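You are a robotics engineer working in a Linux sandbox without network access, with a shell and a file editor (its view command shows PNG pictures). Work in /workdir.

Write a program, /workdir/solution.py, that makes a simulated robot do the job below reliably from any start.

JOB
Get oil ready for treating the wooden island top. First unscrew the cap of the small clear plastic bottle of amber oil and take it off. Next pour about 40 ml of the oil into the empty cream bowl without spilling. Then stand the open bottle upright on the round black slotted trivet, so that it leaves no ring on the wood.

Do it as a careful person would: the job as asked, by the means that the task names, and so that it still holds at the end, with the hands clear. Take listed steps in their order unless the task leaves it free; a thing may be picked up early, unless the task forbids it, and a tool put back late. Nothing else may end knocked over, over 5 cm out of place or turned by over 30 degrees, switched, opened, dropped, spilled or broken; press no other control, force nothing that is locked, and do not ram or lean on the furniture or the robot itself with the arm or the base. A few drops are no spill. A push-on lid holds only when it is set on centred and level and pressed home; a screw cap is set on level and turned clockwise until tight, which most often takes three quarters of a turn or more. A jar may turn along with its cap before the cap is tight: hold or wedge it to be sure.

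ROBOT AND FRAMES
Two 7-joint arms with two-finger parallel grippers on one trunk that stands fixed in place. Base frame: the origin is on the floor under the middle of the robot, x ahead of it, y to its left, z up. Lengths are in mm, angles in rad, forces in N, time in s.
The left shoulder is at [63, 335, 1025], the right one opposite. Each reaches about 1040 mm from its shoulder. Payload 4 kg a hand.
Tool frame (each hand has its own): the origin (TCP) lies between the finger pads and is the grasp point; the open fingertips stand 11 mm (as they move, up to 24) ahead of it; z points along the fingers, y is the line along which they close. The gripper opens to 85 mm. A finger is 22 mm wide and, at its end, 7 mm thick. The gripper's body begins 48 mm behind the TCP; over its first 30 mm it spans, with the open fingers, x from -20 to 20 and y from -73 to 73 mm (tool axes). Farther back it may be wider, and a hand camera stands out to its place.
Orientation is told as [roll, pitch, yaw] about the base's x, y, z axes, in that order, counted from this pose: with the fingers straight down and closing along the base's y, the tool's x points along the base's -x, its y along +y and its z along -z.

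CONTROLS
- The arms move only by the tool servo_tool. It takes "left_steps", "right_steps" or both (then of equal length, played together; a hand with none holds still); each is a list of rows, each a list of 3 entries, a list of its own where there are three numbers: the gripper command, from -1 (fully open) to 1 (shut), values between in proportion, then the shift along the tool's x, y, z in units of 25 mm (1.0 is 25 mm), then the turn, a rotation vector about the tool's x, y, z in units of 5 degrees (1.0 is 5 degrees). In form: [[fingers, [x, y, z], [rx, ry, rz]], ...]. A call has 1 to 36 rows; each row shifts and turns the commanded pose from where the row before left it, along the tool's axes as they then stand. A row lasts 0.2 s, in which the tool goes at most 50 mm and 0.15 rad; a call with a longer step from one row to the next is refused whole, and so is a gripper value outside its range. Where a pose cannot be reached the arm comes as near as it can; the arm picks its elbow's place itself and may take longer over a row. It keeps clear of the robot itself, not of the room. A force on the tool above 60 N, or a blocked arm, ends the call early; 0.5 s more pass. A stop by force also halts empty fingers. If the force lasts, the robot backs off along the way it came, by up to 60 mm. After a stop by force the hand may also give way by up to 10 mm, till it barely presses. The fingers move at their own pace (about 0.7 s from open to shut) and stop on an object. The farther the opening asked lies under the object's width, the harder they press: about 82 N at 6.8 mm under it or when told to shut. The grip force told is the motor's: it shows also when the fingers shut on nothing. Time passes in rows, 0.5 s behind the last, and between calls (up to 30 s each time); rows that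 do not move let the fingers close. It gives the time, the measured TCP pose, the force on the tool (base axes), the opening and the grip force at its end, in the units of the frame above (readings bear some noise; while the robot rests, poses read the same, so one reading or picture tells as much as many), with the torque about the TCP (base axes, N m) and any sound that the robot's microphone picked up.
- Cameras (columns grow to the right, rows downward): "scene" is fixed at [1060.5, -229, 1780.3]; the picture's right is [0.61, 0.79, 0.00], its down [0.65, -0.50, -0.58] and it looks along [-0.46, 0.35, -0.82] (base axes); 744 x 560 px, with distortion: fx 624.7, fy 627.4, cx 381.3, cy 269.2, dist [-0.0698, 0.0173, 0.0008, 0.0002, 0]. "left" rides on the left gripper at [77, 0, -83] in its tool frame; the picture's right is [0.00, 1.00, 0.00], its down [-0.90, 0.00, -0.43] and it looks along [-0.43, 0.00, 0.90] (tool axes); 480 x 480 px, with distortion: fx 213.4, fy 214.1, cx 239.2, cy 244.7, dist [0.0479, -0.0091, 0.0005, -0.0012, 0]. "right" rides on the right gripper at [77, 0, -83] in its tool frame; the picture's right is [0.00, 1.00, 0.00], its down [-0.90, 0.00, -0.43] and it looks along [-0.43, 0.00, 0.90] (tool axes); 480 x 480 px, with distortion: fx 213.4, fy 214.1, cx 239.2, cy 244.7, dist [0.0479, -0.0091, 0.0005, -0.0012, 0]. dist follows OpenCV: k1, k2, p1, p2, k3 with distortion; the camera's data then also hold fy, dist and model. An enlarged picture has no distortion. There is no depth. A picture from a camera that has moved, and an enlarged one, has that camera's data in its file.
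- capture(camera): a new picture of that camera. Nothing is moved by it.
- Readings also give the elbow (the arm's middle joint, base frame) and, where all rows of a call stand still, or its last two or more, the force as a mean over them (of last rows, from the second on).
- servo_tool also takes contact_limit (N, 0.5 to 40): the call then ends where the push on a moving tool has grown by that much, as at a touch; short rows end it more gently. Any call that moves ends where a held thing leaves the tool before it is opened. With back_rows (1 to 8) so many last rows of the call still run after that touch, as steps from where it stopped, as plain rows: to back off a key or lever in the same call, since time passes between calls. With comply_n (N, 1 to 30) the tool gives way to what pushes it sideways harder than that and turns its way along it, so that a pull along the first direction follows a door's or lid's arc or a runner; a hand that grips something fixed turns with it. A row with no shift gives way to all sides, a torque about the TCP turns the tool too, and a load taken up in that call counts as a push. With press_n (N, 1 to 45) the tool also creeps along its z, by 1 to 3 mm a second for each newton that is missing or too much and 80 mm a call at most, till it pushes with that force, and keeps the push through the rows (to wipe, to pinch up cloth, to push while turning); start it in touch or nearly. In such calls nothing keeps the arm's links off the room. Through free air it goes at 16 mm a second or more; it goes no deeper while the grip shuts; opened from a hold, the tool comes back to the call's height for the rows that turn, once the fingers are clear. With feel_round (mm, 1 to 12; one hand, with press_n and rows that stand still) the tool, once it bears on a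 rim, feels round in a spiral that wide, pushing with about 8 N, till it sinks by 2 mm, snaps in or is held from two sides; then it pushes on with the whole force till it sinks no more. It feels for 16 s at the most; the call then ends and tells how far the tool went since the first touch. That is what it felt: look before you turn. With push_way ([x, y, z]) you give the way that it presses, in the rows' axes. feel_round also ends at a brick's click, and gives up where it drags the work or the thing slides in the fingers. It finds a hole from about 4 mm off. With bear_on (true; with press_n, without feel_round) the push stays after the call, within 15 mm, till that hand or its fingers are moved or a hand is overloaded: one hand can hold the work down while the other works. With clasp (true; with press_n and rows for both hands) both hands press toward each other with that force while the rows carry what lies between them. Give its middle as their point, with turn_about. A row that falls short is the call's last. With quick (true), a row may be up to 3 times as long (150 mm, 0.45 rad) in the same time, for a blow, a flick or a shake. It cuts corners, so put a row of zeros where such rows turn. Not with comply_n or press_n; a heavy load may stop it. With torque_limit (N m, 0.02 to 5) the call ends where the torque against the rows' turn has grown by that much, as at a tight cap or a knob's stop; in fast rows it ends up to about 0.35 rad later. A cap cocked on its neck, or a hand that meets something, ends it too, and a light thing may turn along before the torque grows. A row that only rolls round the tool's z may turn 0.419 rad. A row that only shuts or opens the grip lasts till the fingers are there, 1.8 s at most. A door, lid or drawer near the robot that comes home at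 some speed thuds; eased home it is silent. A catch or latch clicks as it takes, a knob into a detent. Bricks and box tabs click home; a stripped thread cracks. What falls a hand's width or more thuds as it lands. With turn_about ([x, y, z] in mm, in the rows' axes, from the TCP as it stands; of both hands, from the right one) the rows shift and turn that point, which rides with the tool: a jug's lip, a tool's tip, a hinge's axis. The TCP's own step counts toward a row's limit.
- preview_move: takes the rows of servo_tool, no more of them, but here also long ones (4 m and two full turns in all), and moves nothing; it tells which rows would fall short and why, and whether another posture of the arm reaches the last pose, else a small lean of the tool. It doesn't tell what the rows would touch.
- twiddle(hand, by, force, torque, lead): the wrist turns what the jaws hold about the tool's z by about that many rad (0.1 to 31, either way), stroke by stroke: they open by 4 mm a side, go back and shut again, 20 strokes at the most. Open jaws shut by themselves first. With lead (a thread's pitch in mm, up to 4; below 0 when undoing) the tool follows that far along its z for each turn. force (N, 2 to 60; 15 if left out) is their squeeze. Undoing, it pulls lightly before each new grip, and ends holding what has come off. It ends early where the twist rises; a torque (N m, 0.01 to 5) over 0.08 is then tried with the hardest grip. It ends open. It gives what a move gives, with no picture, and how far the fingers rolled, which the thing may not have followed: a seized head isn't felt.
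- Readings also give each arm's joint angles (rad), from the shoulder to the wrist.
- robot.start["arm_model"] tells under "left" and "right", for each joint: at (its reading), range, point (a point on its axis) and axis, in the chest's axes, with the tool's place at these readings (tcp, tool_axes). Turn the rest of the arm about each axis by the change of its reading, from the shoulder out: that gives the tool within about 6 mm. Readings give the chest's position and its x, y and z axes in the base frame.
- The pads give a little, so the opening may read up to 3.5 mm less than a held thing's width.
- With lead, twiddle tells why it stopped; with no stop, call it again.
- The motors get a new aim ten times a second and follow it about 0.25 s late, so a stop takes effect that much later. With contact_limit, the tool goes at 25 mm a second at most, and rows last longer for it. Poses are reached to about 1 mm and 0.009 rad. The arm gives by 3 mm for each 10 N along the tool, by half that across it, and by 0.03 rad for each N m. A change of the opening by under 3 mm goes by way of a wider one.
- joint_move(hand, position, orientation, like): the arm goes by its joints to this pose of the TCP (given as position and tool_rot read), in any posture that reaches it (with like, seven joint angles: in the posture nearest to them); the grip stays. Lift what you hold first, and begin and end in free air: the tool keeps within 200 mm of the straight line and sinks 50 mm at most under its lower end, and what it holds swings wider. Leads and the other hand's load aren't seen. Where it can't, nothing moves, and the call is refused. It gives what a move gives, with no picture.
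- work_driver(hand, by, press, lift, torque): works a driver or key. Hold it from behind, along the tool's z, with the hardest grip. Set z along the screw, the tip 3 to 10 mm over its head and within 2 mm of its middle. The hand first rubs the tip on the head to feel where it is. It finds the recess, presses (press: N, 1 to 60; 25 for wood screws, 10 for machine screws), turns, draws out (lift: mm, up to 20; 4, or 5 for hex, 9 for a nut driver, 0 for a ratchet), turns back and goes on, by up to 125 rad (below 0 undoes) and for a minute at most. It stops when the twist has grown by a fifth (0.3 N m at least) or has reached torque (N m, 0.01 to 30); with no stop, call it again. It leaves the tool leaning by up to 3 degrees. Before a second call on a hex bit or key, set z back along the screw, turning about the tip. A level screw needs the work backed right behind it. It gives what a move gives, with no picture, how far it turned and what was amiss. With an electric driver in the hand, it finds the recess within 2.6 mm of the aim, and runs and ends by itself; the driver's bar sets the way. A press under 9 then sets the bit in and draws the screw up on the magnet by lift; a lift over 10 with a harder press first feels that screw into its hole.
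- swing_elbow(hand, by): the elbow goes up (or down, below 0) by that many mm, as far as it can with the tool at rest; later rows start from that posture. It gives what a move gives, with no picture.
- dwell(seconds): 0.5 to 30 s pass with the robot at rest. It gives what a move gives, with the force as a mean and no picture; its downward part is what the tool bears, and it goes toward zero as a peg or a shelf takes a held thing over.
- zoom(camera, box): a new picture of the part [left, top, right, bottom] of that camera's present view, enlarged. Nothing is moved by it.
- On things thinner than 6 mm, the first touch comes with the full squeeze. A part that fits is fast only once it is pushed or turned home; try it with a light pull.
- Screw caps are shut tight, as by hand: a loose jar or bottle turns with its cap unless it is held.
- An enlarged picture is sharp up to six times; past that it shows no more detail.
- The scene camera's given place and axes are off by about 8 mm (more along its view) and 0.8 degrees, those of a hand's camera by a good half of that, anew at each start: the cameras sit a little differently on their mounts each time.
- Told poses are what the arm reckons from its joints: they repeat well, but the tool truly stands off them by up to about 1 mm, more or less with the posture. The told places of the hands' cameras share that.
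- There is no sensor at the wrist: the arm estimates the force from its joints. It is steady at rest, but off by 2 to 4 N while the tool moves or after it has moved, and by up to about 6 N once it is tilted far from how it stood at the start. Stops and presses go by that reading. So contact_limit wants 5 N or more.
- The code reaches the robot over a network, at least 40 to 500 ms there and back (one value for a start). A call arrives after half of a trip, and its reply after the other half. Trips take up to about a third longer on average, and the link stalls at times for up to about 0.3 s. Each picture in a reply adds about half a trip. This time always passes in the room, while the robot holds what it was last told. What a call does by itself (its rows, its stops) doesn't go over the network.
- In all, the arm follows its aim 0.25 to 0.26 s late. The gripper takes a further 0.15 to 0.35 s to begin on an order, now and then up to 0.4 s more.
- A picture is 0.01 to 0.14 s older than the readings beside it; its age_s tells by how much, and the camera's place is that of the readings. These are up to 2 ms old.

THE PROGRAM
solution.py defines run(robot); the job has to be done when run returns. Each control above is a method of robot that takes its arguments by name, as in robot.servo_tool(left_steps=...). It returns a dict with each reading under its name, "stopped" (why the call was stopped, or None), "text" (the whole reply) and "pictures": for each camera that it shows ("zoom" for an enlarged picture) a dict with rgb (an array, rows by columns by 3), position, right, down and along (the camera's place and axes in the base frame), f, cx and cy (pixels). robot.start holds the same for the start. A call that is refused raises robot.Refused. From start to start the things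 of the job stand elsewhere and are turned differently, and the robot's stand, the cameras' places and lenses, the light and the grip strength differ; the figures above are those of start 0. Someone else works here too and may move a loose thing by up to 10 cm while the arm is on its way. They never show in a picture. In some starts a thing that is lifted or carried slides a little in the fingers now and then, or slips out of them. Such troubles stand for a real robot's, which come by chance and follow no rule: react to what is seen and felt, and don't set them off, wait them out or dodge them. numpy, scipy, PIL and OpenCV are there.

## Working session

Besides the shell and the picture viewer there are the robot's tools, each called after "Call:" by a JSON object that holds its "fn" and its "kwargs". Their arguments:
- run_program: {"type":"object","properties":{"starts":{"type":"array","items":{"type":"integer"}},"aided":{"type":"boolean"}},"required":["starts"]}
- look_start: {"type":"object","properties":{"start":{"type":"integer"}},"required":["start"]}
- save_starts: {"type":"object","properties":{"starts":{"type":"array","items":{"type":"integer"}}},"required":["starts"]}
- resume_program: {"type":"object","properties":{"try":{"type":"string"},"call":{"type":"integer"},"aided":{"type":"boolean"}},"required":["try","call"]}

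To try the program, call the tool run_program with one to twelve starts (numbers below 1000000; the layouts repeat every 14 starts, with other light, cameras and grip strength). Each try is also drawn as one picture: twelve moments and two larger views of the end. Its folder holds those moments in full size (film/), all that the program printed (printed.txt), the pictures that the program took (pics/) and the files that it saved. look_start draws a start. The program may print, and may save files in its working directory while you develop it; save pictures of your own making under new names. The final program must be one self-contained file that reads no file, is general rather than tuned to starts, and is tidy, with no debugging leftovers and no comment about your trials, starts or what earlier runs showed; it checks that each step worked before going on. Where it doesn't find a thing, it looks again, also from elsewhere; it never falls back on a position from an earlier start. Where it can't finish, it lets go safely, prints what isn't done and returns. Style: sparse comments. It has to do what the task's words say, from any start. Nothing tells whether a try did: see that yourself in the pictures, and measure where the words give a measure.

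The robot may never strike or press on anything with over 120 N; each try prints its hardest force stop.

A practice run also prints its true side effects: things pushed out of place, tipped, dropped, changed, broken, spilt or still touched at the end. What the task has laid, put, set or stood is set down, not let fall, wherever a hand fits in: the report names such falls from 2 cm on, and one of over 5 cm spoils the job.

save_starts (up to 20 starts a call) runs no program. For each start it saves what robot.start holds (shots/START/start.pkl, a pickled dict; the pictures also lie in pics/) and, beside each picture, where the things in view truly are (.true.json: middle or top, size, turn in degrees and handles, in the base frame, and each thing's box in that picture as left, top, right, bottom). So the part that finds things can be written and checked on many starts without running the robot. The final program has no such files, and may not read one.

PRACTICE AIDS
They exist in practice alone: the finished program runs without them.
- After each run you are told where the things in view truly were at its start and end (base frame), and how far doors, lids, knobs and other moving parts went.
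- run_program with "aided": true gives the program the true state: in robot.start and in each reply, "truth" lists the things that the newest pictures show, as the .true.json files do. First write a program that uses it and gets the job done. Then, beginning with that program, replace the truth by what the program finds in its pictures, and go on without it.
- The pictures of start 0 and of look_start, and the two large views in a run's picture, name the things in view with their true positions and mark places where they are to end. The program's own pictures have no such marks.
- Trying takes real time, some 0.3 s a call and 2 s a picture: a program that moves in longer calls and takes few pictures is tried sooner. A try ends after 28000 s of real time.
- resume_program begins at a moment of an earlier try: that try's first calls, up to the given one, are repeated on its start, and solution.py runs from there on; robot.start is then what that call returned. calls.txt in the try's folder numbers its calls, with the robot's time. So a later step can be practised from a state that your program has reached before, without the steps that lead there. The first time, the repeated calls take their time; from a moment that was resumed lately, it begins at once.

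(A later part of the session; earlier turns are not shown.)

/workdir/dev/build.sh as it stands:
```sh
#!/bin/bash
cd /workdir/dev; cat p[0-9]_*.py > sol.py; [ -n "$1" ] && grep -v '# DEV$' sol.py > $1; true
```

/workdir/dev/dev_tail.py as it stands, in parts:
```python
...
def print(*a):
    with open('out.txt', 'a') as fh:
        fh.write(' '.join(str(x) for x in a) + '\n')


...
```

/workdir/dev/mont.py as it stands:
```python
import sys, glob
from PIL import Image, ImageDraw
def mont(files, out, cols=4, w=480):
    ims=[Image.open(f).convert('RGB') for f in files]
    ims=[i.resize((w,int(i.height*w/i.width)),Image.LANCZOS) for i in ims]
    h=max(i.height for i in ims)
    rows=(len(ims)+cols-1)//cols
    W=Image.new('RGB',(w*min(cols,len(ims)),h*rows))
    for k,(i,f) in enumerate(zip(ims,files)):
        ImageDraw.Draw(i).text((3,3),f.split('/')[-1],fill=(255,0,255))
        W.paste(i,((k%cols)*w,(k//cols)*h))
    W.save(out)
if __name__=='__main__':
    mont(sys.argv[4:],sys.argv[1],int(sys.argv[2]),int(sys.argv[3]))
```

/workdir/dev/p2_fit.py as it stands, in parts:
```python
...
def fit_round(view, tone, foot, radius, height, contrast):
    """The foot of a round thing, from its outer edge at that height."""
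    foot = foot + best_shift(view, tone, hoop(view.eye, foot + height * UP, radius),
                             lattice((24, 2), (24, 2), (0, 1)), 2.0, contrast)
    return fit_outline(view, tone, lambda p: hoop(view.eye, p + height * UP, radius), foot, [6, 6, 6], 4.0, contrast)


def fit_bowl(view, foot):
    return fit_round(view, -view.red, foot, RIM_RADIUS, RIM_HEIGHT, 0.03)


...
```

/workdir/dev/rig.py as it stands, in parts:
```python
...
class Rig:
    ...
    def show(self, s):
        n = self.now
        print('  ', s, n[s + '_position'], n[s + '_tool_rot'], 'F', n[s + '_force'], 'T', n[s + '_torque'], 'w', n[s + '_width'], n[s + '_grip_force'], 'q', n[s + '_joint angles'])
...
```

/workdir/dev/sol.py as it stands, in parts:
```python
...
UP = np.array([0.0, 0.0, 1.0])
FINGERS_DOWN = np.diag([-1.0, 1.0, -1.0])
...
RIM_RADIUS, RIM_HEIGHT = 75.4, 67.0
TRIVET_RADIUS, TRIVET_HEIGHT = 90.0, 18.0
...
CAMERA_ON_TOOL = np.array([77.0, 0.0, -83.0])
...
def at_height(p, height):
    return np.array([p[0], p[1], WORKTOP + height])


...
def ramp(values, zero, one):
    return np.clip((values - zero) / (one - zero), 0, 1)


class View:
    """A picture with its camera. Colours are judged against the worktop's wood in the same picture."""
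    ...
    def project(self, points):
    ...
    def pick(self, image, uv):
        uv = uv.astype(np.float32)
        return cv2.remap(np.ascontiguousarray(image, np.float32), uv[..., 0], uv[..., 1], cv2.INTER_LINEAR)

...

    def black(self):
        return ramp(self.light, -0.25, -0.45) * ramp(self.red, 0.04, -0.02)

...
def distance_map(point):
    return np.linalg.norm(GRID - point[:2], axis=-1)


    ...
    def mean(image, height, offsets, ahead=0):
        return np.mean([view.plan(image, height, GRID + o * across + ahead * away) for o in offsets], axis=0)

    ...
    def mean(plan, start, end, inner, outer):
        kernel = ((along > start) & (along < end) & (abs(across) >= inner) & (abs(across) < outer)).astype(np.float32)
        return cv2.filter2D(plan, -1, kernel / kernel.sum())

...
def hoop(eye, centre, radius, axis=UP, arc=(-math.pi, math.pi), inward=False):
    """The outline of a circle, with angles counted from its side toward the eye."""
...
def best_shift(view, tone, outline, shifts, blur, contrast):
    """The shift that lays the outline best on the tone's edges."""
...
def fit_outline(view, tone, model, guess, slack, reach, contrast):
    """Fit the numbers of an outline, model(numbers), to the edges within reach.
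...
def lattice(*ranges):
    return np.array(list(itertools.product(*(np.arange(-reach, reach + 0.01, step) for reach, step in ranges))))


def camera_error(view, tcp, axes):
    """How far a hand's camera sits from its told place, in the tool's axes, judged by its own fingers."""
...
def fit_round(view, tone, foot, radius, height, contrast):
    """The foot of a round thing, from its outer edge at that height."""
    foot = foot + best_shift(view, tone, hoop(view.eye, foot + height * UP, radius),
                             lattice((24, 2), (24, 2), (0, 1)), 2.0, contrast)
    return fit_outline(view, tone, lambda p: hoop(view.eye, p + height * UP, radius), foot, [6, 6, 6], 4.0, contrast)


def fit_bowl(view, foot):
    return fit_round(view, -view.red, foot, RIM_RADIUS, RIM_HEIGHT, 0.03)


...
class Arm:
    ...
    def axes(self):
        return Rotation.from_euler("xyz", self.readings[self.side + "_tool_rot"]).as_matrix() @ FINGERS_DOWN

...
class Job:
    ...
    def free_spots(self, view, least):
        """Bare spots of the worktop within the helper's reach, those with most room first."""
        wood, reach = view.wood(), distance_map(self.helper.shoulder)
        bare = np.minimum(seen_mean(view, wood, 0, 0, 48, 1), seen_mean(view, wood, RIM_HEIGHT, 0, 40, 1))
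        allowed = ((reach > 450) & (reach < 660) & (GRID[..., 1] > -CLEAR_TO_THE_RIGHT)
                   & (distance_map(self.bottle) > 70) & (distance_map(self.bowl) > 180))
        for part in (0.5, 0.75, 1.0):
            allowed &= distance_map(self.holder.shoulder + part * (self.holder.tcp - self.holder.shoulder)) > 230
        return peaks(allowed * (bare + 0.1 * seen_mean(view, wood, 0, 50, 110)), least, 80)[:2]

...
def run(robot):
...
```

Call:
{"fn": "run_program", "kwargs": {"starts": [160,161,162,163,164,165,166,167,168,169,170,171]}}

```text
start 160: the program ran to its end; ended at 262 s after 155 calls; force stops 0; side effects: none; picture: runs/047_start160/film.png
truly, at the start (base frame, mm): block oil bottle middle [660.0, 202.0, 989.0], turned -129.0 degrees; prep bowl middle [853.0, 378.0, 949.0], turned 57.0 degrees; trivet top [674.0, -98.0, 933.0], turned 73.0 degrees; lid middle [660.0, 202.0, 1058.0], turned -129.0 degrees; trivet middle [674.0, -98.0, 924.0], turned 73.0 degrees
truly, at the end (base frame, mm): block oil bottle middle [670.0, -97.0, 1007.0], turned -110.0 degrees; prep bowl middle [853.0, 378.0, 949.0], turned 57.0 degrees; trivet top [674.0, -99.0, 933.0], turned 73.0 degrees; lid middle [619.0, 19.0, 923.0], turned 59.0 degrees; trivet middle [674.0, -99.0, 924.0], turned 73.0 degrees; wooden spoon middle [639.0, -380.0, 923.0], turned 92.0 degrees; turner middle [669.0, -602.0, 1063.0], turned 90.0 degrees; slotted spoon middle [648.0, -619.0, 1061.0], turned 97.0 degrees
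truly, parts that move: gadget drawer slides from 0 (shut) to 470 (open) mm: 0 at the start, 0 to 0 on the way, 0 at the end; kitchen scale tare button slides from 0 (shut) to 2 (open) mm: -0 at the start, -0 to -0 on the way, -0 at the end; cloth drawer slides from 0 (shut) to 470 (open) mm: 0 at the start, 0 to 0 on the way, 0 at the end
Stopped: the oil in the bowl can't be measured. Not done: pour the oil; stand the bottle on the trivet.

start 161: the program ran to its end; ended at 232 s after 104 calls; force stops 0; side effects: none; picture: runs/047_start161/film.png
truly, at the start (base frame, mm): block oil bottle middle [792.0, 56.0, 989.0], turned 90.0 degrees; prep bowl middle [768.0, 413.0, 949.0], turned -23.0 degrees; trivet top [771.0, -254.0, 933.0], turned -25.0 degrees
truly, at the end (base frame, mm): block oil bottle middle [772.0, -255.0, 1007.0], turned 65.0 degrees; prep bowl middle [768.0, 413.0, 949.0], turned -23.0 degrees; trivet top [771.0, -254.0, 933.0], turned -25.0 degrees; lid middle [671.0, -80.0, 923.0], turned -104.0 degrees; trivet middle [771.0, -254.0, 924.0], turned -25.0 degrees; wooden spoon middle [605.0, -430.0, 923.0], turned 92.0 degrees; egg middle [939.0, -9.0, 943.0], turned -132.0 degrees; egg bowl middle [935.0, 10.0, 949.0], turned 0.0 degrees; egg middle [939.0, 34.0, 944.0], turned -160.0 degrees; turner middle [635.0, -652.0, 1063.0], turned 90.0 degrees; kitchen scale tare button middle [911.0, -445.0, 934.0], slid to -0.0 (shut 0.0, open 2.0); kitchen scale middle [825.0, -500.0, 924.0], turned 90.0 degrees; slotted spoon middle [614.0, -669.0, 1061.0], turned 97.0 degrees
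truly, parts that move: gadget drawer slides from 0 (shut) to 470 (open) mm: 0 at the start, 0 to 0 on the way, 0 at the end; kitchen scale tare button slides from 0 (shut) to 2 (open) mm: -0 at the start, -0 to -0 on the way, -0 at the end; utensil drawer slides from 0 (shut) to 470 (open) mm: 0 at the start, 0 to 0 on the way, 0 at the end; cloth drawer slides from 0 (shut) to 470 (open) mm: 0 at the start, 0 to 0 on the way, 0 at the end
Done: the cap is off, 41 ml are in the bowl and the bottle stands on the trivet.

start 162: the program ran to its end; ended at 252 s after 113 calls; force stops 0; side effects: none; picture: runs/047_start162/film.png
truly, at the start (base frame, mm): block oil bottle middle [661.0, 11.0, 989.0], turned 48.0 degrees; prep bowl middle [793.0, 387.0, 949.0], turned 113.0 degrees; trivet top [821.0, -220.0, 933.0], turned 31.0 degrees; lid middle [661.0, 11.0, 1058.0], turned 48.0 degrees
truly, at the end (base frame, mm): block oil bottle middle [821.0, -224.0, 1007.0], turned 57.0 degrees; prep bowl middle [793.0, 387.0, 949.0], turned 113.0 degrees; trivet top [821.0, -220.0, 933.0], turned 31.0 degrees; lid middle [675.0, -92.0, 923.0], turned -125.0 degrees; trivet middle [821.0, -220.0, 924.0], turned 31.0 degrees; wooden spoon middle [646.0, -380.0, 923.0], turned 92.0 degrees; turner middle [676.0, -602.0, 1063.0], turned 90.0 degrees; slotted spoon middle [655.0, -619.0, 1061.0], turned 97.0 degrees; wooden spatula middle [700.0, -628.0, 1051.0], turned 78.0 degrees; kitchen scale middle [866.0, -450.0, 924.0], turned 90.0 degrees; utensil crock middle [676.0, -660.0, 988.0], turned 0.0 degrees; egg middle [980.0, 41.0, 943.0], turned -132.0 degrees; egg bowl middle [976.0, 60.0, 949.0], turned 0.0 degrees; egg middle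 [980.0, 84.0, 944.0], turned -160.0 degrees; kitchen scale tare button middle [952.0, -395.0, 934.0], slid to -0.0 (shut 0.0, open 2.0)
truly, parts that move: gadget drawer slides from 0 (shut) to 470 (open) mm: 0 at the start, 0 to 0 on the way, 0 at the end; kitchen scale tare button slides from 0 (shut) to 2 (open) mm: -0 at the start, -0 to -0 on the way, -0 at the end; cloth drawer slides from 0 (shut) to 470 (open) mm: 0 at the start, 0 to 0 on the way, 0 at the end
Done: the cap is off, 40 ml are in the bowl and the bottle stands on the trivet.

start 163: the program ran to its end; ended at 223 s after 105 calls; force stops 0; side effects: none; picture: runs/047_start163/film.png
truly, at the start (base frame, mm): block oil bottle middle [500.0, -2.0, 989.0], turned -169.0 degrees; prep bowl middle [746.0, 212.0, 949.0], turned 35.0 degrees; trivet top [661.0, -223.0, 933.0], turned -67.0 degrees; lid middle [500.0, -2.0, 1058.0], turned -169.0 degrees; wooden spoon middle [481.0, -430.0, 923.0], turned 92.0 degrees; trivet middle [661.0, -223.0, 924.0], turned -67.0 degrees
truly, at the end (base frame, mm): block oil bottle middle [661.0, -222.0, 1007.0], turned -147.0 degrees; prep bowl middle [746.0, 212.0, 949.0], turned 35.0 degrees; trivet top [661.0, -223.0, 933.0], turned -67.0 degrees; lid middle [607.0, -17.0, 923.0], turned 49.0 degrees; trivet middle [661.0, -223.0, 924.0], turned -67.0 degrees; wooden spoon middle [481.0, -430.0, 923.0], turned 92.0 degrees; egg middle [815.0, -9.0, 943.0], turned -132.0 degrees; egg bowl middle [811.0, 10.0, 949.0], turned 0.0 degrees; turner middle [511.0, -652.0, 1063.0], turned 90.0 degrees; egg middle [815.0, 34.0, 944.0], turned -160.0 degrees; slotted spoon middle [490.0, -669.0, 1061.0], turned 97.0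 degrees; wooden spatula middle [535.0, -678.0, 1051.0], turned 78.0 degrees; kitchen scale middle [701.0, -500.0, 924.0], turned 90.0 degrees; kitchen scale tare button middle [787.0, -445.0, 934.0], slid to -0.0 (shut 0.0, open 2.0); rice cup middle [940.0, -170.0, 965.0], turned 0.0 degrees; utensil crock middle [511.0, -710.0, 988.0], turned 0.0 degrees
truly, parts that move: gadget drawer slides from 0 (shut) to 470 (open) mm: 0 at the start, 0 to 0 on the way, 0 at the end; kitchen scale tare button slides from 0 (shut) to 2 (open) mm: -0 at the start, -0 to -0 on the way, -0 at the end
Done: the cap is off, 39 ml are in the bowl and the bottle stands on the trivet.

start 164: the program ran to its end; ended at 255 s after 135 calls; force stops 0; side effects: none; picture: runs/047_start164/film.png
truly, at the start (base frame, mm): block oil bottle middle [682.0, 154.0, 989.0], turned -47.0 degrees; prep bowl middle [692.0, 314.0, 949.0], turned -48.0 degrees; trivet top [740.0, -76.0, 933.0], turned 80.0 degrees; lid middle [682.0, 154.0, 1058.0], turned -47.0 degrees
truly, at the end (base frame, mm): block oil bottle middle [745.0, -80.0, 1007.0], turned -76.0 degrees; prep bowl middle [692.0, 314.0, 949.0], turned -48.0 degrees; trivet top [740.0, -76.0, 933.0], turned 80.0 degrees; trivet middle [740.0, -76.0, 924.0], turned 80.0 degrees; lid middle [629.0, -375.0, 923.0], turned 74.0 degrees; wooden spoon middle [680.0, -367.0, 923.0], turned 92.0 degrees; gadget drawer middle [806.0, 96.0, 769.0], slid to 0.0 (shut 0.0, open 470.0); egg middle [1014.0, 54.0, 943.0], turned -132.0 degrees
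truly, parts that move: gadget drawer slides from 0 (shut) to 470 (open) mm: 0 at the start, 0 to 0 on the way, 0 at the end; kitchen scale tare button slides from 0 (shut) to 2 (open) mm: -0 at the start, -0 to -0 on the way, -0 at the end
Starting the step anew: the left hand lost what it held.
Done: the cap is off, 43 ml are in the bowl and the bottle stands on the trivet.

start 165: the program ran to its end; ended at 219 s after 105 calls; force stops 0; side effects: none; picture: runs/047_start165/film.png
truly, at the start (base frame, mm): block oil bottle middle [634.0, -63.0, 989.0], turned 89.0 degrees; prep bowl middle [916.0, 249.0, 949.0], turned 163.0 degrees; trivet top [789.0, -28.0, 933.0], turned 83.0 degrees; lid middle [634.0, -63.0, 1058.0], turned 89.0 degrees
truly, at the end (base frame, mm): block oil bottle middle [789.0, -27.0, 1007.0], turned 97.0 degrees; prep bowl middle [916.0, 249.0, 949.0], turned 163.0 degrees; trivet top [789.0, -28.0, 933.0], turned 83.0 degrees; trivet middle [789.0, -28.0, 924.0], turned 83.0 degrees; lid middle [708.0, -201.0, 923.0], turned -103.0 degrees; wooden spoon middle [745.0, -430.0, 923.0], turned 92.0 degrees; gadget drawer middle [806.0, 96.0, 769.0], slid to 0.0 (shut 0.0, open 470.0)
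truly, parts that move: gadget drawer slides from 0 (shut) to 470 (open) mm: 0 at the start, 0 to 0 on the way, 0 at the end; cloth drawer slides from 0 (shut) to 470 (open) mm: 0 at the start, 0 to 0 on the way, 0 at the end
Done: the cap is off, 38 ml are in the bowl and the bottle stands on the trivet.

start 166: the program ran to its end; ended at 287 s after 155 calls; force stops 0; side effects: none; picture: runs/047_start166/film.png
truly, at the start (base frame, mm): block oil bottle middle [693.0, -14.0, 989.0], turned 105.0 degrees; prep bowl middle [792.0, 234.0, 949.0], turned 170.0 degrees; trivet top [778.0, -250.0, 933.0], turned -14.0 degrees; lid middle [693.0, -14.0, 1058.0], turned 105.0 degrees
truly, at the end (base frame, mm): block oil bottle middle [782.0, -253.0, 1007.0], turned 96.0 degrees; prep bowl middle [792.0, 234.0, 949.0], turned 170.0 degrees; trivet top [778.0, -250.0, 933.0], turned -14.0 degrees; lid middle [676.0, -93.0, 923.0], turned -83.0 degrees; wooden spoon middle [614.0, -430.0, 923.0], turned 92.0 degrees; trivet middle [778.0, -250.0, 924.0], turned -14.0 degrees; kitchen scale middle [834.0, -500.0, 924.0], turned 90.0 degrees; egg middle [948.0, -9.0, 943.0], turned -132.0 degrees; egg bowl middle [944.0, 10.0, 949.0], turned 0.0 degrees; egg middle [948.0, 34.0, 944.0], turned -160.0 degrees; utensil crock middle [644.0, -710.0, 988.0], turned 0.0 degrees; kitchen scale tare button middle [920.0, -445.0, 934.0], slid to -0.0 (shut 0.0, open 2.0)
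truly, parts that move: gadget drawer slides from 0 (shut) to 470 (open) mm: 0 at the start, 0 to 0 on the way, 0 at the end; kitchen scale tare button slides from 0 (shut) to 2 (open) mm: -0 at the start, -0 to -0 on the way, -0 at the end; cloth drawer slides from 0 (shut) to 470 (open) mm: 0 at the start, 0 to 0 on the way, 0 at the end
Starting the step anew: the left hand lost what it held.
Starting the step anew: the left hand lost what it held.
Done: the cap is off, 38 ml are in the bowl and the bottle stands on the trivet.

start 167: the program ran to its end; ended at 242 s after 101 calls; force stops 0; side effects: none; picture: runs/047_start167/film.png
truly, at the start (base frame, mm): block oil bottle middle [834.0, 206.0, 989.0], turned -63.0 degrees; prep bowl middle [670.0, 338.0, 949.0], turned -39.0 degrees; trivet top [780.0, -33.0, 933.0], turned 78.0 degrees
truly, at the end (base frame, mm): block oil bottle middle [780.0, -30.0, 1007.0], turned -103.0 degrees; prep bowl middle [670.0, 338.0, 949.0], turned -39.0 degrees; trivet top [780.0, -33.0, 933.0], turned 77.0 degrees; lid middle [641.0, -48.0, 923.0], turned 72.0 degrees; trivet middle [780.0, -33.0, 924.0], turned 77.0 degrees; wooden spoon middle [680.0, -311.0, 923.0], turned 92.0 degrees; kitchen scale middle [900.0, -381.0, 924.0], turned 90.0 degrees; egg middle [1014.0, 110.0, 943.0], turned -132.0 degrees; egg bowl middle [1010.0, 129.0, 949.0], turned 0.0 degrees; egg middle [1014.0, 153.0, 944.0], turned -160.0 degrees
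truly, parts that move: gadget drawer slides from 0 (shut) to 470 (open) mm: 0 at the start, 0 to 0 on the way, 0 at the end; kitchen scale tare button slides from 0 (shut) to 2 (open) mm: -0 at the start, -0 to -0 on the way, -0 at the end
Done: the cap is off, 37 ml are in the bowl and the bottle stands on the trivet.

start 168: the program ran to its end; ended at 225 s after 107 calls; force stops 0; side effects: none; picture: runs/047_start168/film.png
truly, at the start (base frame, mm): block oil bottle middle [705.0, 40.0, 989.0], turned 25.0 degrees; prep bowl middle [792.0, 242.0, 949.0], turned 68.0 degrees; trivet top [817.0, -116.0, 933.0], turned -90.0 degrees; lid middle [705.0, 40.0, 1058.0], turned 25.0 degrees
truly, at the end (base frame, mm): block oil bottle middle [818.0, -118.0, 1007.0], turned 18.0 degrees; prep bowl middle [792.0, 242.0, 949.0], turned 68.0 degrees; trivet top [817.0, -116.0, 933.0], turned -90.0 degrees; trivet middle [817.0, -116.0, 924.0], turned -90.0 degrees; lid middle [686.0, -376.0, 923.0], turned 169.0 degrees; wooden spoon middle [780.0, -380.0, 923.0], turned 92.0 degrees; turner middle [810.0, -602.0, 1063.0], turned 90.0 degrees; slotted spoon middle [789.0, -619.0, 1061.0], turned 97.0 degrees; wooden spatula middle [834.0, -628.0, 1051.0], turned 78.0 degrees; gadget drawer middle [806.0, 146.0, 769.0], slid to 0.0 (shut 0.0, open 470.0)
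truly, parts that move: gadget drawer slides from 0 (shut) to 470 (open) mm: 0 at the start, 0 to 0 on the way, 0 at the end; cloth drawer slides from 0 (shut) to 470 (open) mm: 0 at the start, 0 to 0 on the way, 0 at the end; kitchen scale tare button slides from 0 (shut) to 2 (open) mm: -0 at the start, -0 to -0 on the way, -0 at the end
Done: the cap is off, 37 ml are in the bowl and the bottle stands on the trivet.

start 169: the program ran to its end; ended at 246 s after 115 calls; force stops 0; side effects: none; picture: runs/047_start169/film.png
truly, at the start (base frame, mm): block oil bottle middle [791.0, 75.0, 989.0], turned 22.0 degrees; prep bowl middle [742.0, 266.0, 949.0], turned 129.0 degrees; trivet top [829.0, -95.0, 933.0], turned 172.0 degrees
truly, at the end (base frame, mm): block oil bottle middle [830.0, -97.0, 1007.0], turned 16.0 degrees; prep bowl middle [742.0, 266.0, 949.0], turned 129.0 degrees; trivet top [829.0, -95.0, 933.0], turned 172.0 degrees; trivet middle [829.0, -95.0, 924.0], turned 172.0 degrees; lid middle [711.0, -240.0, 923.0], turned 162.0 degrees; wooden spoon middle [777.0, -430.0, 923.0], turned 92.0 degrees; turner middle [807.0, -652.0, 1063.0], turned 90.0 degrees
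truly, parts that move: gadget drawer slides from 0 (shut) to 470 (open) mm: 0 at the start, 0 to 0 on the way, 0 at the end; kitchen scale tare button slides from 0 (shut) to 2 (open) mm: -0 at the start, -0 to -0 on the way, -0 at the end
Done: the cap is off, 42 ml are in the bowl and the bottle stands on the trivet.

start 170: the program ran to its end; ended at 230 s after 112 calls; force stops 0; side effects: none; picture: runs/047_start170/film.png
truly, at the start (base frame, mm): block oil bottle middle [865.0, -81.0, 989.0], turned 175.0 degrees; prep bowl middle [758.0, 234.0, 949.0], turned 123.0 degrees; trivet top [836.0, -236.0, 933.0], turned -16.0 degrees
truly, at the end (base frame, mm): block oil bottle middle [839.0, -235.0, 1007.0], turned 159.0 degrees; prep bowl middle [758.0, 234.0, 949.0], turned 123.0 degrees; trivet top [836.0, -236.0, 933.0], turned -16.0 degrees; trivet middle [836.0, -236.0, 924.0], turned -16.0 degrees; wooden spoon middle [680.0, -399.0, 923.0], turned 92.0 degrees; turner middle [710.0, -621.0, 1063.0], turned 90.0 degrees; slotted spoon middle [689.0, -638.0, 1061.0], turned 97.0 degrees; wooden spatula middle [734.0, -647.0, 1051.0], turned 78.0 degrees; kitchen scale middle [900.0, -469.0, 924.0], turned 90.0 degrees; utensil crock middle [710.0, -679.0, 988.0], turned 0.0 degrees; egg middle [1014.0, 22.0, 943.0], turned -132.0 degrees; egg bowl middle [1010.0, 41.0, 949.0], turned 0.0 degrees; kitchen scale tare button middle [986.0, -414.0, 934.0], slid to -0.0 (shut 0.0, open 2.0); egg middle [1014.0, 65.0, 944.0], turned -160.0 degrees
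truly, parts that move: gadget drawer slides from 0 (shut) to 470 (open) mm: 0 at the start, 0 to 0 on the way, 0 at the end; kitchen scale tare button slides from 0 (shut) to 2 (open) mm: -0 at the start, -0 to -0 on the way, -0 at the end
Starting the step anew: the right hand lost what it held.
The cap is off, but it fell instead of being set down.
Done: the cap is off, 39 ml are in the bowl and the bottle stands on the trivet.

start 171: the program ran to its end; ended at 225 s after 105 calls; force stops 0; side effects: none; picture: runs/047_start171/film.png
truly, at the start (base frame, mm): block oil bottle middle [653.0, 59.0, 989.0], turned 127.0 degrees; prep bowl middle [807.0, 292.0, 949.0], turned 112.0 degrees; trivet top [864.0, -102.0, 933.0], turned -43.0 degrees; lid middle [653.0, 59.0, 1058.0], turned 127.0 degrees
truly, at the end (base frame, mm): block oil bottle middle [864.0, -103.0, 1007.0], turned 143.0 degrees; prep bowl middle [807.0, 292.0, 949.0], turned 112.0 degrees; trivet top [864.0, -102.0, 933.0], turned -43.0 degrees; lid middle [684.0, -112.0, 923.0], turned -48.0 degrees; trivet middle [864.0, -102.0, 924.0], turned -43.0 degrees; wooden spoon middle [768.0, -430.0, 923.0], turned 92.0 degrees; gadget drawer middle [806.0, 96.0, 769.0], slid to 0.0 (shut 0.0, open 470.0); egg bowl middle [1098.0, 10.0, 949.0], turned 0.0 degrees; egg middle [1102.0, -9.0, 943.0], turned -132.0 degrees; egg middle [1102.0, 34.0, 944.0], turned -160.0 degrees; turner middle [798.0, -652.0, 1063.0], turned 90.0 degrees; slotted spoon middle [777.0, -669.0, 1061.0], turned 97.0 degrees; wooden spatula middle [822.0, -678.0, 1051.0], turned 78.0 degrees; kitchen scale middle [988.0, -500.0, 924.0], turned 90.0 degrees
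truly, parts that move: gadget drawer slides from 0 (shut) to 470 (open) mm: 0 at the start, 0 to 0 on the way, 0 at the end; kitchen scale tare button slides from 0 (shut) to 2 (open) mm: -0 at the start, -0 to -0 on the way, -0 at the end
Done: the cap is off, 42 ml are in the bowl and the bottle stands on the trivet.
```

```bash
cd /workdir/dev; awk '{printf "%s:%s%s ", $1,$2,substr($4,1,1)}' ../runs/047_start160/calls.txt; echo; ls ../runs/047_start160/pics/*.png | sed 's/.*\///' | tr '\n' ' '; echo;  awk '{printf "%s:%s%s ", $1,$2,substr($4,1,1)}' ../runs/047_start170/calls.txt | cut -c1-700
```

```text
1:3.9s 2:6.9s 3:9.9s 4:10.7s 5:14.5s 6:16.7s 7:16.8c 8:17.2z 9:19.6s 10:19.7z 11:21.6s 12:21.7z 13:23.0s 14:23.1z 15:25.3s 16:25.4z 17:26.7s 18:26.8z 19:29.0s 20:29.2z 21:32.8s 22:32.9z 23:36.3s 24:37.7s 25:64.2t 26:67.4s 27:67.5z 28:72.7s 29:76.2s 30:82.9s 31:83.0z 32:84.2s 33:84.2c 34:87.6s 35:89.6s 36:91.0s 37:92.2s 38:93.2s 39:95.2s 40:97.4s 41:97.5c 42:99.8s 43:101.8s 44:103.2s 45:104.4s 46:105.2s 47:107.2s 48:111.8s 49:111.9c 50:115.4s 51:115.5c 52:122.5s 53:124.5s 54:127.0s 55:128.4s 56:129.2s 57:130.7s 58:134.3s 59:135.1s 60:139.7s 61:139.8z 62:140.1c 63:140.3z 64:141.4s 65:141.5z 66:141.7c 67:142.0z 68:142.8s 69:142.9z 70:148.9s 71:149.0z 72:149.5z 73:151.3s 74:152.9s 75:153.0z 76:158.0d 77:158.1z 78:159.8s 79:159.9z 80:164.8d 81:164.9z 82:166.6s 83:169.2d 84:174.8s 85:175.8s 86:175.9z 87:176.2c 88:176.4z 89:177.7s 90:177.8z 91:178.0c 92:178.3z 93:179.8s 94:179.9z 95:180.1c 96:180.4z 97:181.8s 98:181.9z 99:182.2c 100:182.4z 101:183.3s 102:183.6z 103:189.5s 104:189.6z 105:190.0z 106:191.9s 107:193.6s 108:193.7z 109:198.7d 110:198.8z 111:200.5s 112:200.6z 113:205.5d 114:205.6z 115:207.3s 116:209.9d 117:215.5s 118:216.6s 119:216.7z 120:217.0c 121:217.2z 122:218.5s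 123:218.6z 124:218.8c 125:219.1z 126:220.6s 127:220.7z 128:221.0c 129:221.2z 130:222.1s 131:222.2z 132:228.2s 133:228.3z 134:228.7z 135:234.4s 136:235.2s 137:236.4s 138:240.7s 139:241.5s 140:248.3s 141:248.4z 142:250.4s 143:250.5z 144:250.7c 145:250.9z 146:253.1s 147:253.2z 148:253.6z 149:254.7s 150:257.0s 151:257.1z 152:258.4s 153:260.2s 154:260.3z 155:262.0s 
000_left.png 000_right.png 000_scene.png 009_left.png 010_zoom.png 013_zoom.png 015_zoom.png 017_zoom.png 020_zoom.png 022_zoom.png 024_zoom.png 027_zoom.png 033_zoom.png 039_zoom.png 041_right.png 051_right.png 061_right.png 063_scene.png 076_zoom.png 077_scene.png 078_zoom.png 080_zoom.png 081_scene.png 082_zoom.png 084_zoom.png 086_zoom.png 087_zoom.png 091_zoom.png 094_zoom.png 096_zoom.png 098_zoom.png 105_zoom.png 106_scene.png 107_zoom.png 109_zoom.png 110_scene.png 111_zoom.png 113_zoom.png 114_scene.png 115_zoom.png 117_zoom.png 118_scene.png 119_zoom.png 121_zoom.png 123_zoom.png 124_zoom.png 128_zoom.png 130_zoom.png 132_zoom.png 135_zoom.png 141_zoom.png 142_scene.png 143_zoom.png 145_zoom.png 146_scene.png 147_zoom.png 149_zoom.png 150_scene.png 151_zoom.png 153_zoom.png 155_zoom.png 156_zoom.png 165_zoom.png 167_zoom.png 168_scene.png 169_zoom.png 171_zoom.png 172_zoom.png 175_zoom.png 178_zoom.png 
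1:3.6s 2:6.9s 3:9.7s 4:10.5s 5:14.2s 6:15.0s 7:15.1c 8:15.6z 9:17.7s 10:17.8z 11:19.5s 12:19.6z 13:20.8s 14:20.9z 15:22.9s 16:23.0z 17:24.3s 18:24.4z 19:26.5s 20:26.5z 21:29.7s 22:29.8z 23:33.3s 24:34.7s 25:61.7t 26:64.9s 27:65.0z 28:70.5s 29:74.1s 30:79.4s 31:79.5z 32:80.7s 33:80.7c 34:84.1s 35:84.9s 36:85.0z 37:88.4s 38:89.2s 39:92.9s 40:93.0z 41:93.2z 42:94.1s 43:94.2z 44:100.1s 45:100.2z 46:100.6z 47:102.4s 48:104.0s 49:104.1z 50:109.0d 51:109.1z 52:110.7s 53:110.8z 54:115.8d 55:115.9z 56:117.6s 57:117.7z 58:122.6d 59:122.7z 60:127.4d 61:127.5z 62:132.1d 63:132.4z 64:134.1s 65:134.1z 66:139.1d 67:139.1z 68:143.8d 69:143.9z 70:148.6d 71:148.6z 72:153.3d 73:153.4z 74:158.1d 75:158.2z 76:16
```

View /workdir/runs/047_start160/film.png

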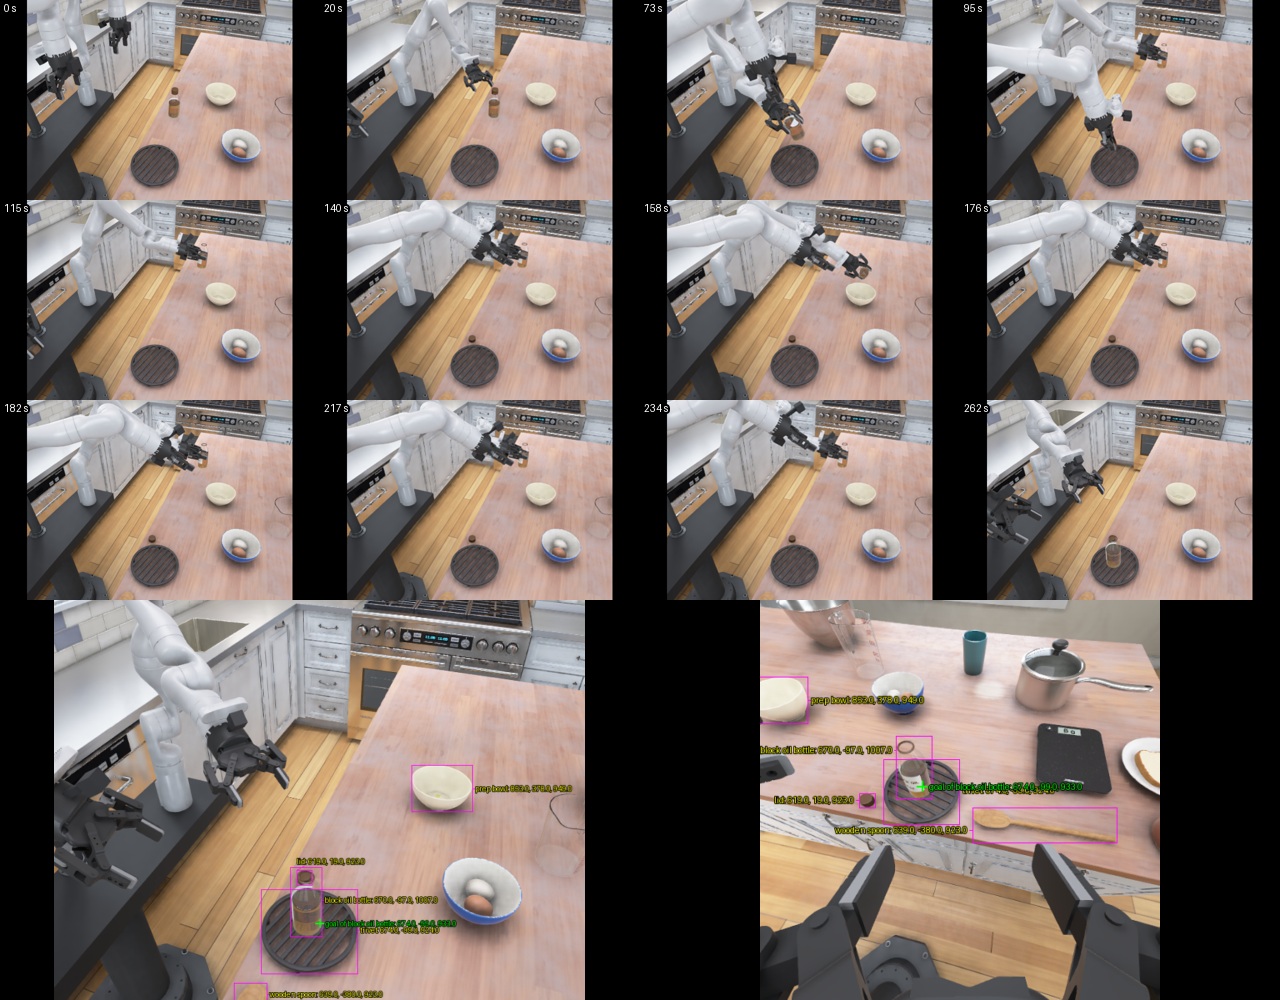

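```bash
cd /workdir/dev; python3 mont.py /tmp/m.png 4 330 ../runs/047_start160/pics/{041_right,051_right,061_right,076_zoom,078_zoom,080_zoom,082_zoom,087_zoom,094_zoom,098_zoom,105_zoom,135_zoom}.png
```

```text
(no output)
```

View /tmp/m.png

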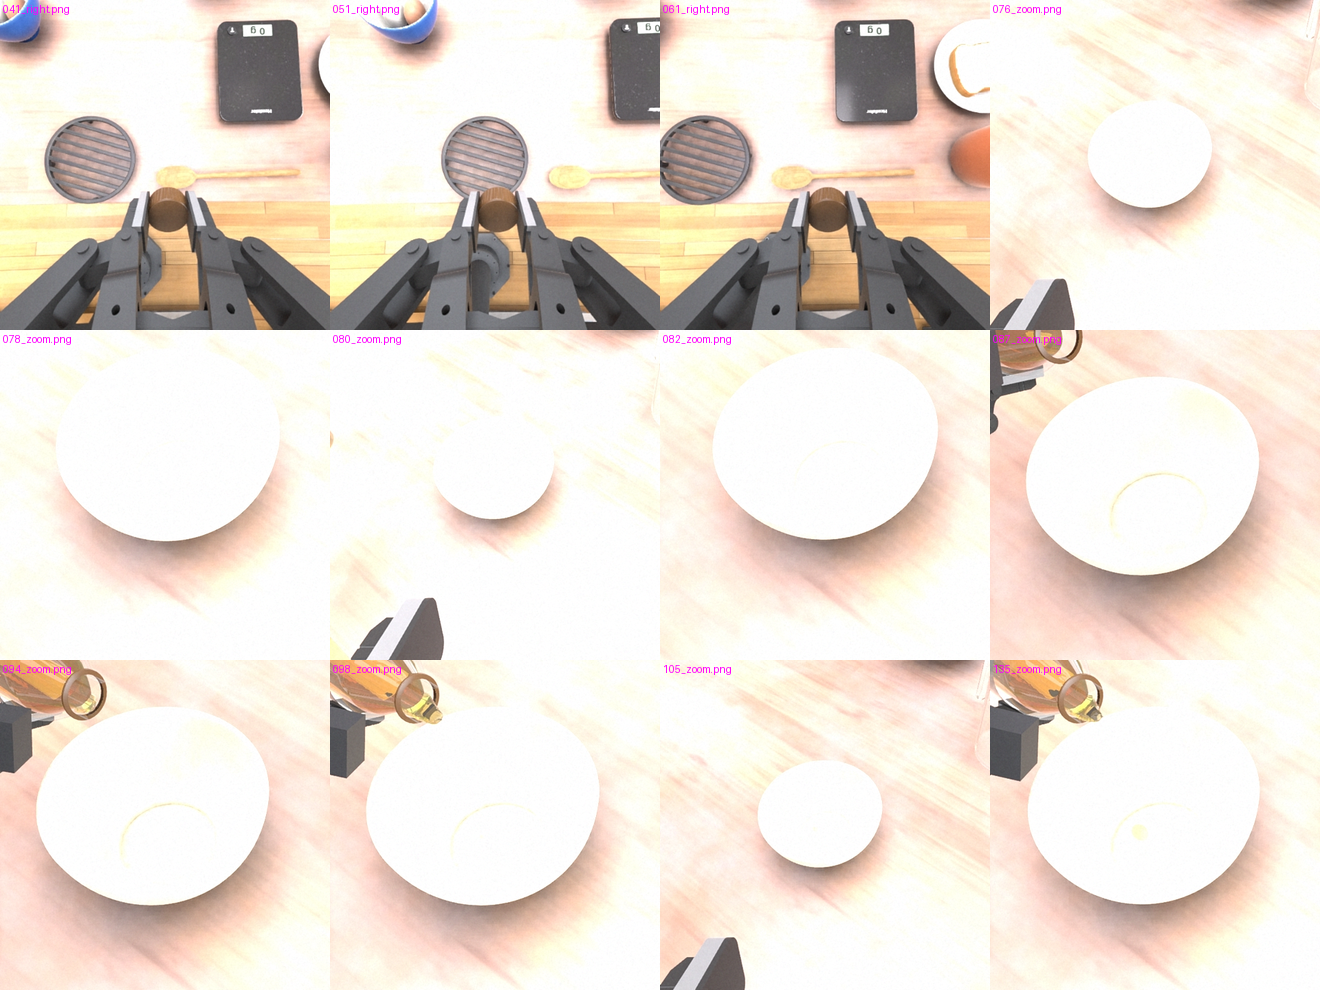

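```bash
cd /workdir/dev; cat > t_expo.py <<'E'
import sys, json, re, glob, os, numpy as np, multiprocessing
from PIL import Image
def stats(f):
    a=np.array(Image.open(f).convert('RGB')); return int(np.median(a[...,1])), round(float((a.min(-1)>248).mean()),2)
def one(run):
    calls=[l.split() for l in open(run+'/calls.txt')]
    pics=sorted(glob.glob(run+'/pics/*.png'))[3:]
    shots=[i for i,c in enumerate(calls) if c[3] in('zoom','capture')]
    if len(pics)!=len(shots): return run,'count'
    by=dict(zip(shots,pics))
    pool=[by[i+1] for i,c in enumerate(calls) if c[3]=='dwell' and i+1 in by]
    full=[p for p in pics if p.endswith(('left.png','right.png'))]
    if not pool: return run,'nopool'
    return run[14:],stats(pool[0]),stats(pool[-1]),[(p[-9:-4],*stats(p)) for p in [run+'/pics/000_left.png',run+'/pics/000_right.png']+full[:2]]
if __name__=='__main__':
    R=multiprocessing.Pool().map(one,sorted(sum([glob.glob('/workdir/runs/%s_*'%r) for r in ('013','015','016','017','019','020','021','022','038','047')],[])))
    R=[r for r in R if len(r)>2]; R.sort(key=lambda r:-r[1][1]-r[1][0]/1000)
    for r in R[:12]+R[-3:]: print(*r)
    print(len(R), np.percentile([r[1][0] for r in R],[0,10,50,90,100]))
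E
python3 t_expo.py; python3 mont.py /tmp/m.png 4 330 ../runs/047_start160/pics/{000_left,000_right,000_scene,009_left,010_zoom,039_zoom,086_zoom,169_zoom}.png
```

```text
047_start160 (244, 0.31) (253, 0.44) [('_left', 157, 0.0), ('right', 203, 0.1), ('_left', 151, 0.0), ('right', 216, 0.16)]
022_start142 (225, 0.2) (209, 0.04) [('_left', 139, 0.0), ('right', 172, 0.0), ('_left', 176, 0.0), ('right', 152, 0.0)]
015_start26 (227, 0.17) (200, 0.01) [('_left', 162, 0.0), ('right', 171, 0.03), ('_left', 135, 0.0), ('right', 183, 0.0)]
015_start17 (222, 0.13) (214, 0.06) [('_left', 142, 0.0), ('right', 177, 0.04), ('_left', 146, 0.0), ('right', 193, 0.0)]
020_start144 (234, 0.05) (217, 0.01) [('_left', 165, 0.0), ('right', 168, 0.0), ('_left', 175, 0.01), ('right', 183, 0.0)]
016_start28 (216, 0.03) (212, 0.02) [('_left', 145, 0.0), ('right', 176, 0.01), ('_left', 155, 0.0), ('_left', 172, 0.0)]
020_start118 (209, 0.03) (207, 0.03) [('_left', 151, 0.0), ('right', 158, 0.0), ('_left', 162, 0.0), ('right', 175, 0.01)]
020_start116 (212, 0.02) (230, 0.15) [('_left', 147, 0.0), ('right', 166, 0.0), ('_left', 171, 0.0), ('right', 172, 0.0)]
017_start54 (209, 0.01) (190, 0.0) [('_left', 158, 0.0), ('right', 156, 0.0), ('_left', 198, 0.16), ('right', 160, 0.0)]
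020_start130 (207, 0.01) (196, 0.0) [('_left', 167, 0.0), ('right', 157, 0.0), ('_left', 173, 0.0), ('right', 172, 0.0)]
038_start158 (207, 0.01) (194, 0.0) [('_left', 169, 0.0), ('right', 145, 0.0), ('_left', 146, 0.0), ('right', 176, 0.0)]
021_start123 (206, 0.01) (188, 0.0) [('_left', 161, 0.0), ('right', 142, 0.0), ('_left', 163, 0.01), ('right', 163, 0.0)]
019_start103 (128, 0.0) (124, 0.0) [('_left', 134, 0.0), ('right', 118, 0.0), ('right', 127, 0.0), ('_left', 149, 0.0)]
021_start135 (119, 0.0) (135, 0.0) [('_left', 154, 0.0), ('right', 136, 0.0), ('_left', 140, 0.0), ('right', 111, 0.0)]
015_start19 (94, 0.0) (112, 0.0) [('_left', 147, 0.0), ('right', 139, 0.0), ('right', 158, 0.01), ('_left', 170, 0.0)]
107 [ 94.  157.2 186.  207.4 244. ]
```

View /tmp/m.png

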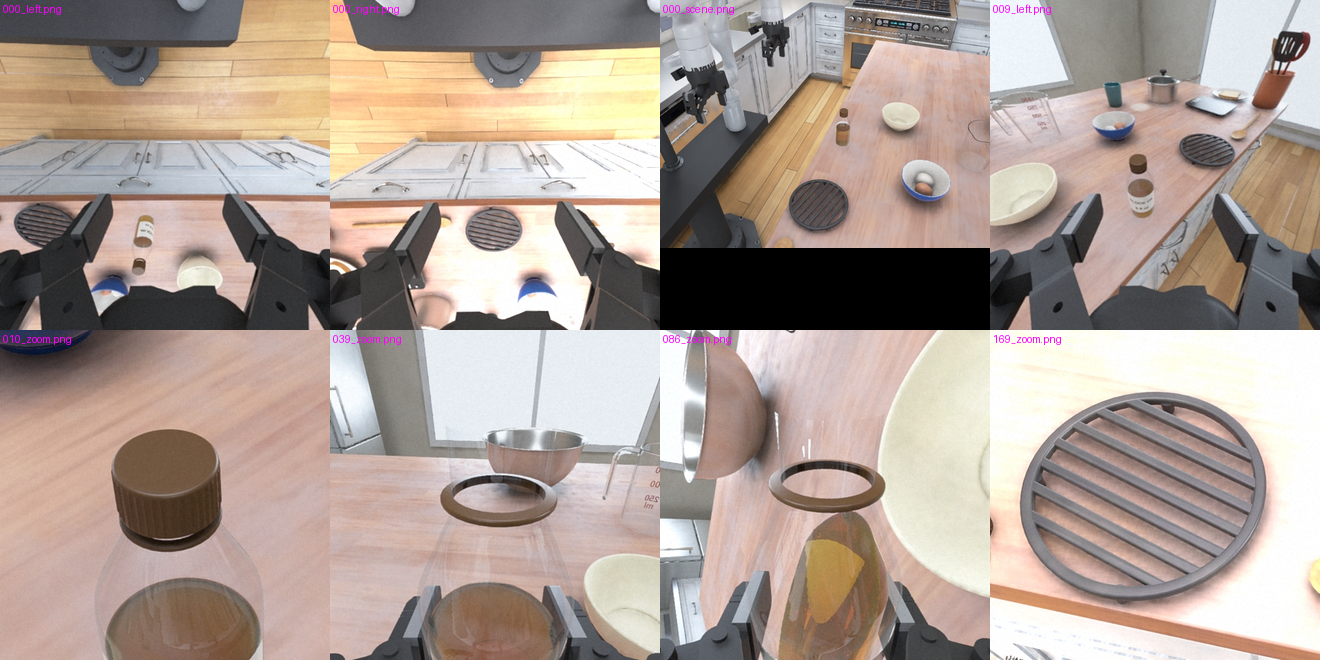

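```bash
cd /workdir/dev; python3 - <<'E'
s=open('p1_vision.py').read()
s=s.replace('''    def black(self):''','''    def glare(self):
        """Where the picture is so over-exposed that no edge can show."""
        return ramp(cv2.erode(self.log.min(-1), np.ones((7, 7))), math.log(240), math.log(248))

    def black(self):''')
open('p1_vision.py','w').write(s)
s=open('p2_fit.py').read()
s=s.replace('''    """The foot of a round thing, from its outer edge at that height."""
    foot = foot + best_shift(view, tone, hoop(view.eye, foot + height * UP, radius),
                             lattice((24, 2), (24, 2), (0, 1)), 2.0, contrast)
    return fit_outline(view, tone, lambda p: hoop(view.eye, p + height * UP, radius), foot, [6, 6, 6], 4.0, contrast)
''','''    """The foot of a round thing, from as much of its outer edge at that height as the glare leaves."""
    def edge(place):
        return hoop(view.eye, place + height * UP, radius)

    foot = foot + best_shift(view, tone, edge(foot), lattice((24, 2), (24, 2), (0, 1)), 2.0, contrast)
    foot, share = fit_outline(view, tone, edge, foot, [6, 6, 6], 4.0, contrast)
    lost = view.pick(view.glare(), view.project(edge(foot)[None, :, 0])).mean()
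    return foot, share / max(1 - lost, 0.5)
''')
open('p2_fit.py','w').write(s)
s=open('p4_job.py').read()
s=s.replace('''                   & (distance_map(self.bottle) > 70) & (distance_map(self.bowl) > 180))
''','''                   & (distance_map(self.bottle) > 70) & (distance_map(self.bowl) > 180)
                   & (distance_map(self.trivet) > TRIVET_RADIUS + 30))
''')
open('p4_job.py','w').write(s)
E
./build.sh; cat > t_glare.py <<'E'
import json,glob,sys
from PIL import Image
from sol import *
import final_c as old
np.set_printoptions(precision=1, suppress=True, linewidth=170)
def load(p):
    d=json.load(open(p[:-4]+'.json')); d['rgb']=np.array(Image.open(p).convert('RGB')); return d
r='/workdir/runs/047_start160/pics/'
p0=load(r+'000_right.png'); C=np.array([p0['right'],p0['down'],p0['along']])@FINGERS_DOWN
tcp=np.array(p0['position'])-FINGERS_DOWN@CAMERA_ON_TOOL
err=camera_error(View(p0),tcp,FINGERS_DOWN); print(err)
for n in '078 082 087 094 098 107 111 115 119 124 130 135 143 147 151 156'.split():
    p=load(r+n+'_zoom.png'); axes=np.array([p['right'],p['down'],p['along']]).T@C
    v=View(p,axes@err); f,s=fit_bowl(v,at_height([853,378],0)); f2,s2=old.fit_bowl(v,at_height([853,378],0))
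    print(n,f,'%.2f'%s,'%.2f'%s2, 'moved:', ['%.2f'%fit_bowl(v,at_height([853+a,378+b],0))[1] for a,b in ((50,0),(-50,0),(0,50),(0,-50),(70,70))])
E
python3 t_glare.py
```

```text
[-3.3 -2.6 10.1]
078 [848.6 372.3 914.6] 0.49 0.26 moved: ['0.03', '0.03', '0.03', '0.03', '0.00']
082 [850.3 377.6 914. ] 0.63 0.49 moved: ['0.02', '0.03', '0.08', '0.05', '0.00']
087 [850.7 377.9 913.5] 0.90 0.71 moved: ['0.02', '0.04', '0.24', '0.05', '0.07']
094 [850.7 378.  913.4] 0.84 0.64 moved: ['0.11', '0.07', '0.15', '0.05', '0.10']
098 [849.7 376.8 914. ] 0.55 0.40 moved: ['0.06', '0.05', '0.13', '0.03', '0.02']
107 [849.5 376.7 913.7] 0.36 0.23 moved: ['0.03', '0.03', '0.03', '0.03', '0.00']
111 [847.4 373.9 913.4] 0.24 0.14 moved: ['0.03', '0.03', '0.03', '0.03', '0.00']
115 [847.5 372.8 914.7] 0.33 0.17 moved: ['0.03', '0.03', '0.03', '0.06', '0.00']
119 [850.  377.5 914.3] 0.67 0.51 moved: ['0.02', '0.05', '0.05', '0.05', '0.02']
124 [850.3 378.  913.7] 0.89 0.73 moved: ['0.07', '0.04', '0.20', '0.04', '0.08']
130 [850.  377.6 914.1] 0.78 0.59 moved: ['0.08', '0.07', '0.14', '0.03', '0.15']
135 [849.4 377.4 913.7] 0.66 0.46 moved: ['0.20', '0.02', '0.07', '0.03', '0.10']
143 [849.3 375.1 914.4] 0.32 0.20 moved: ['0.03', '0.03', '0.03', '0.03', '0.00']
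147 [846.6 374.9 913.9] 0.33 0.19 moved: ['0.03', '0.03', '0.03', '0.03', '0.00']
151 [850.3 378.3 913.9] 0.80 0.69 moved: ['0.07', '0.05', '0.02', '0.05', '0.07']
156 [843.6 374.5 913.6] 0.40 0.24 moved: ['0.09', '0.05', '0.11', '0.00', '0.05']
```

```bash
cd /workdir/dev; python3 - <<'E'
s=open('p2_fit.py').read()
s=s.replace('''    return fit_round(view, -view.red, foot, RIM_RADIUS, RIM_HEIGHT, 0.03)
''','''    whitest = ramp(view.log[..., 2], math.log(225), math.log(258))  # tells the bowl where colours are washed out
    return fit_round(view, 0.2 * whitest - view.red, foot, RIM_RADIUS, RIM_HEIGHT, 0.03)
''')
open('p2_fit.py','w').write(s)
E
./build.sh; python3 t_glare.py
```

```text
[-3.3 -2.6 10.1]
078 [850.5 378.  913.8] 1.02 0.26 moved: ['0.11', '0.14', '0.09', '0.09', '0.09']
082 [850.6 378.1 913.4] 0.97 0.49 moved: ['0.20', '0.10', '0.21', '0.17', '0.08']
087 [850.6 377.4 913.6] 0.89 0.71 moved: ['0.14', '0.04', '0.22', '0.07', '0.21']
094 [850.6 377.2 913.9] 0.86 0.64 moved: ['0.18', '0.09', '0.14', '0.02', '0.20']
098 [850.6 377.4 913.8] 0.88 0.40 moved: ['0.31', '0.08', '0.33', '0.16', '0.14']
107 [850.9 378.5 913.4] 0.99 0.23 moved: ['0.14', '0.06', '0.14', '0.14', '0.09']
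111 [850.5 378.5 913.3] 1.08 0.14 moved: ['0.09', '0.11', '0.11', '0.17', '0.07']
115 [850.  377.5 914.4] 0.97 0.17 moved: ['0.14', '0.08', '0.14', '0.17', '0.09']
119 [850.2 377.9 913.7] 0.97 0.51 moved: ['0.22', '0.08', '0.18', '0.12', '0.11']
124 [850.2 377.3 914.1] 0.88 0.73 moved: ['0.19', '0.06', '0.20', '0.04', '0.16']
130 [850.1 376.9 914.5] 0.85 0.59 moved: ['0.16', '0.07', '0.22', '0.10', '0.17']
135 [850.4 377.9 913.8] 0.93 0.46 moved: ['0.26', '0.05', '0.18', '0.14', '0.24']
143 [850.9 378.1 913.7] 1.05 0.20 moved: ['0.11', '0.11', '0.17', '0.11', '0.07']
147 [850.4 378.  913.5] 1.02 0.19 moved: ['0.11', '0.20', '0.12', '0.14', '0.09']
151 [850.3 378.1 913.6] 0.97 0.69 moved: ['0.17', '0.07', '0.04', '0.10', '0.09']
156 [850.4 378.2 913.8] 1.00 0.24 moved: ['0.11', '0.10', '0.26', '0.13', '0.17']
```

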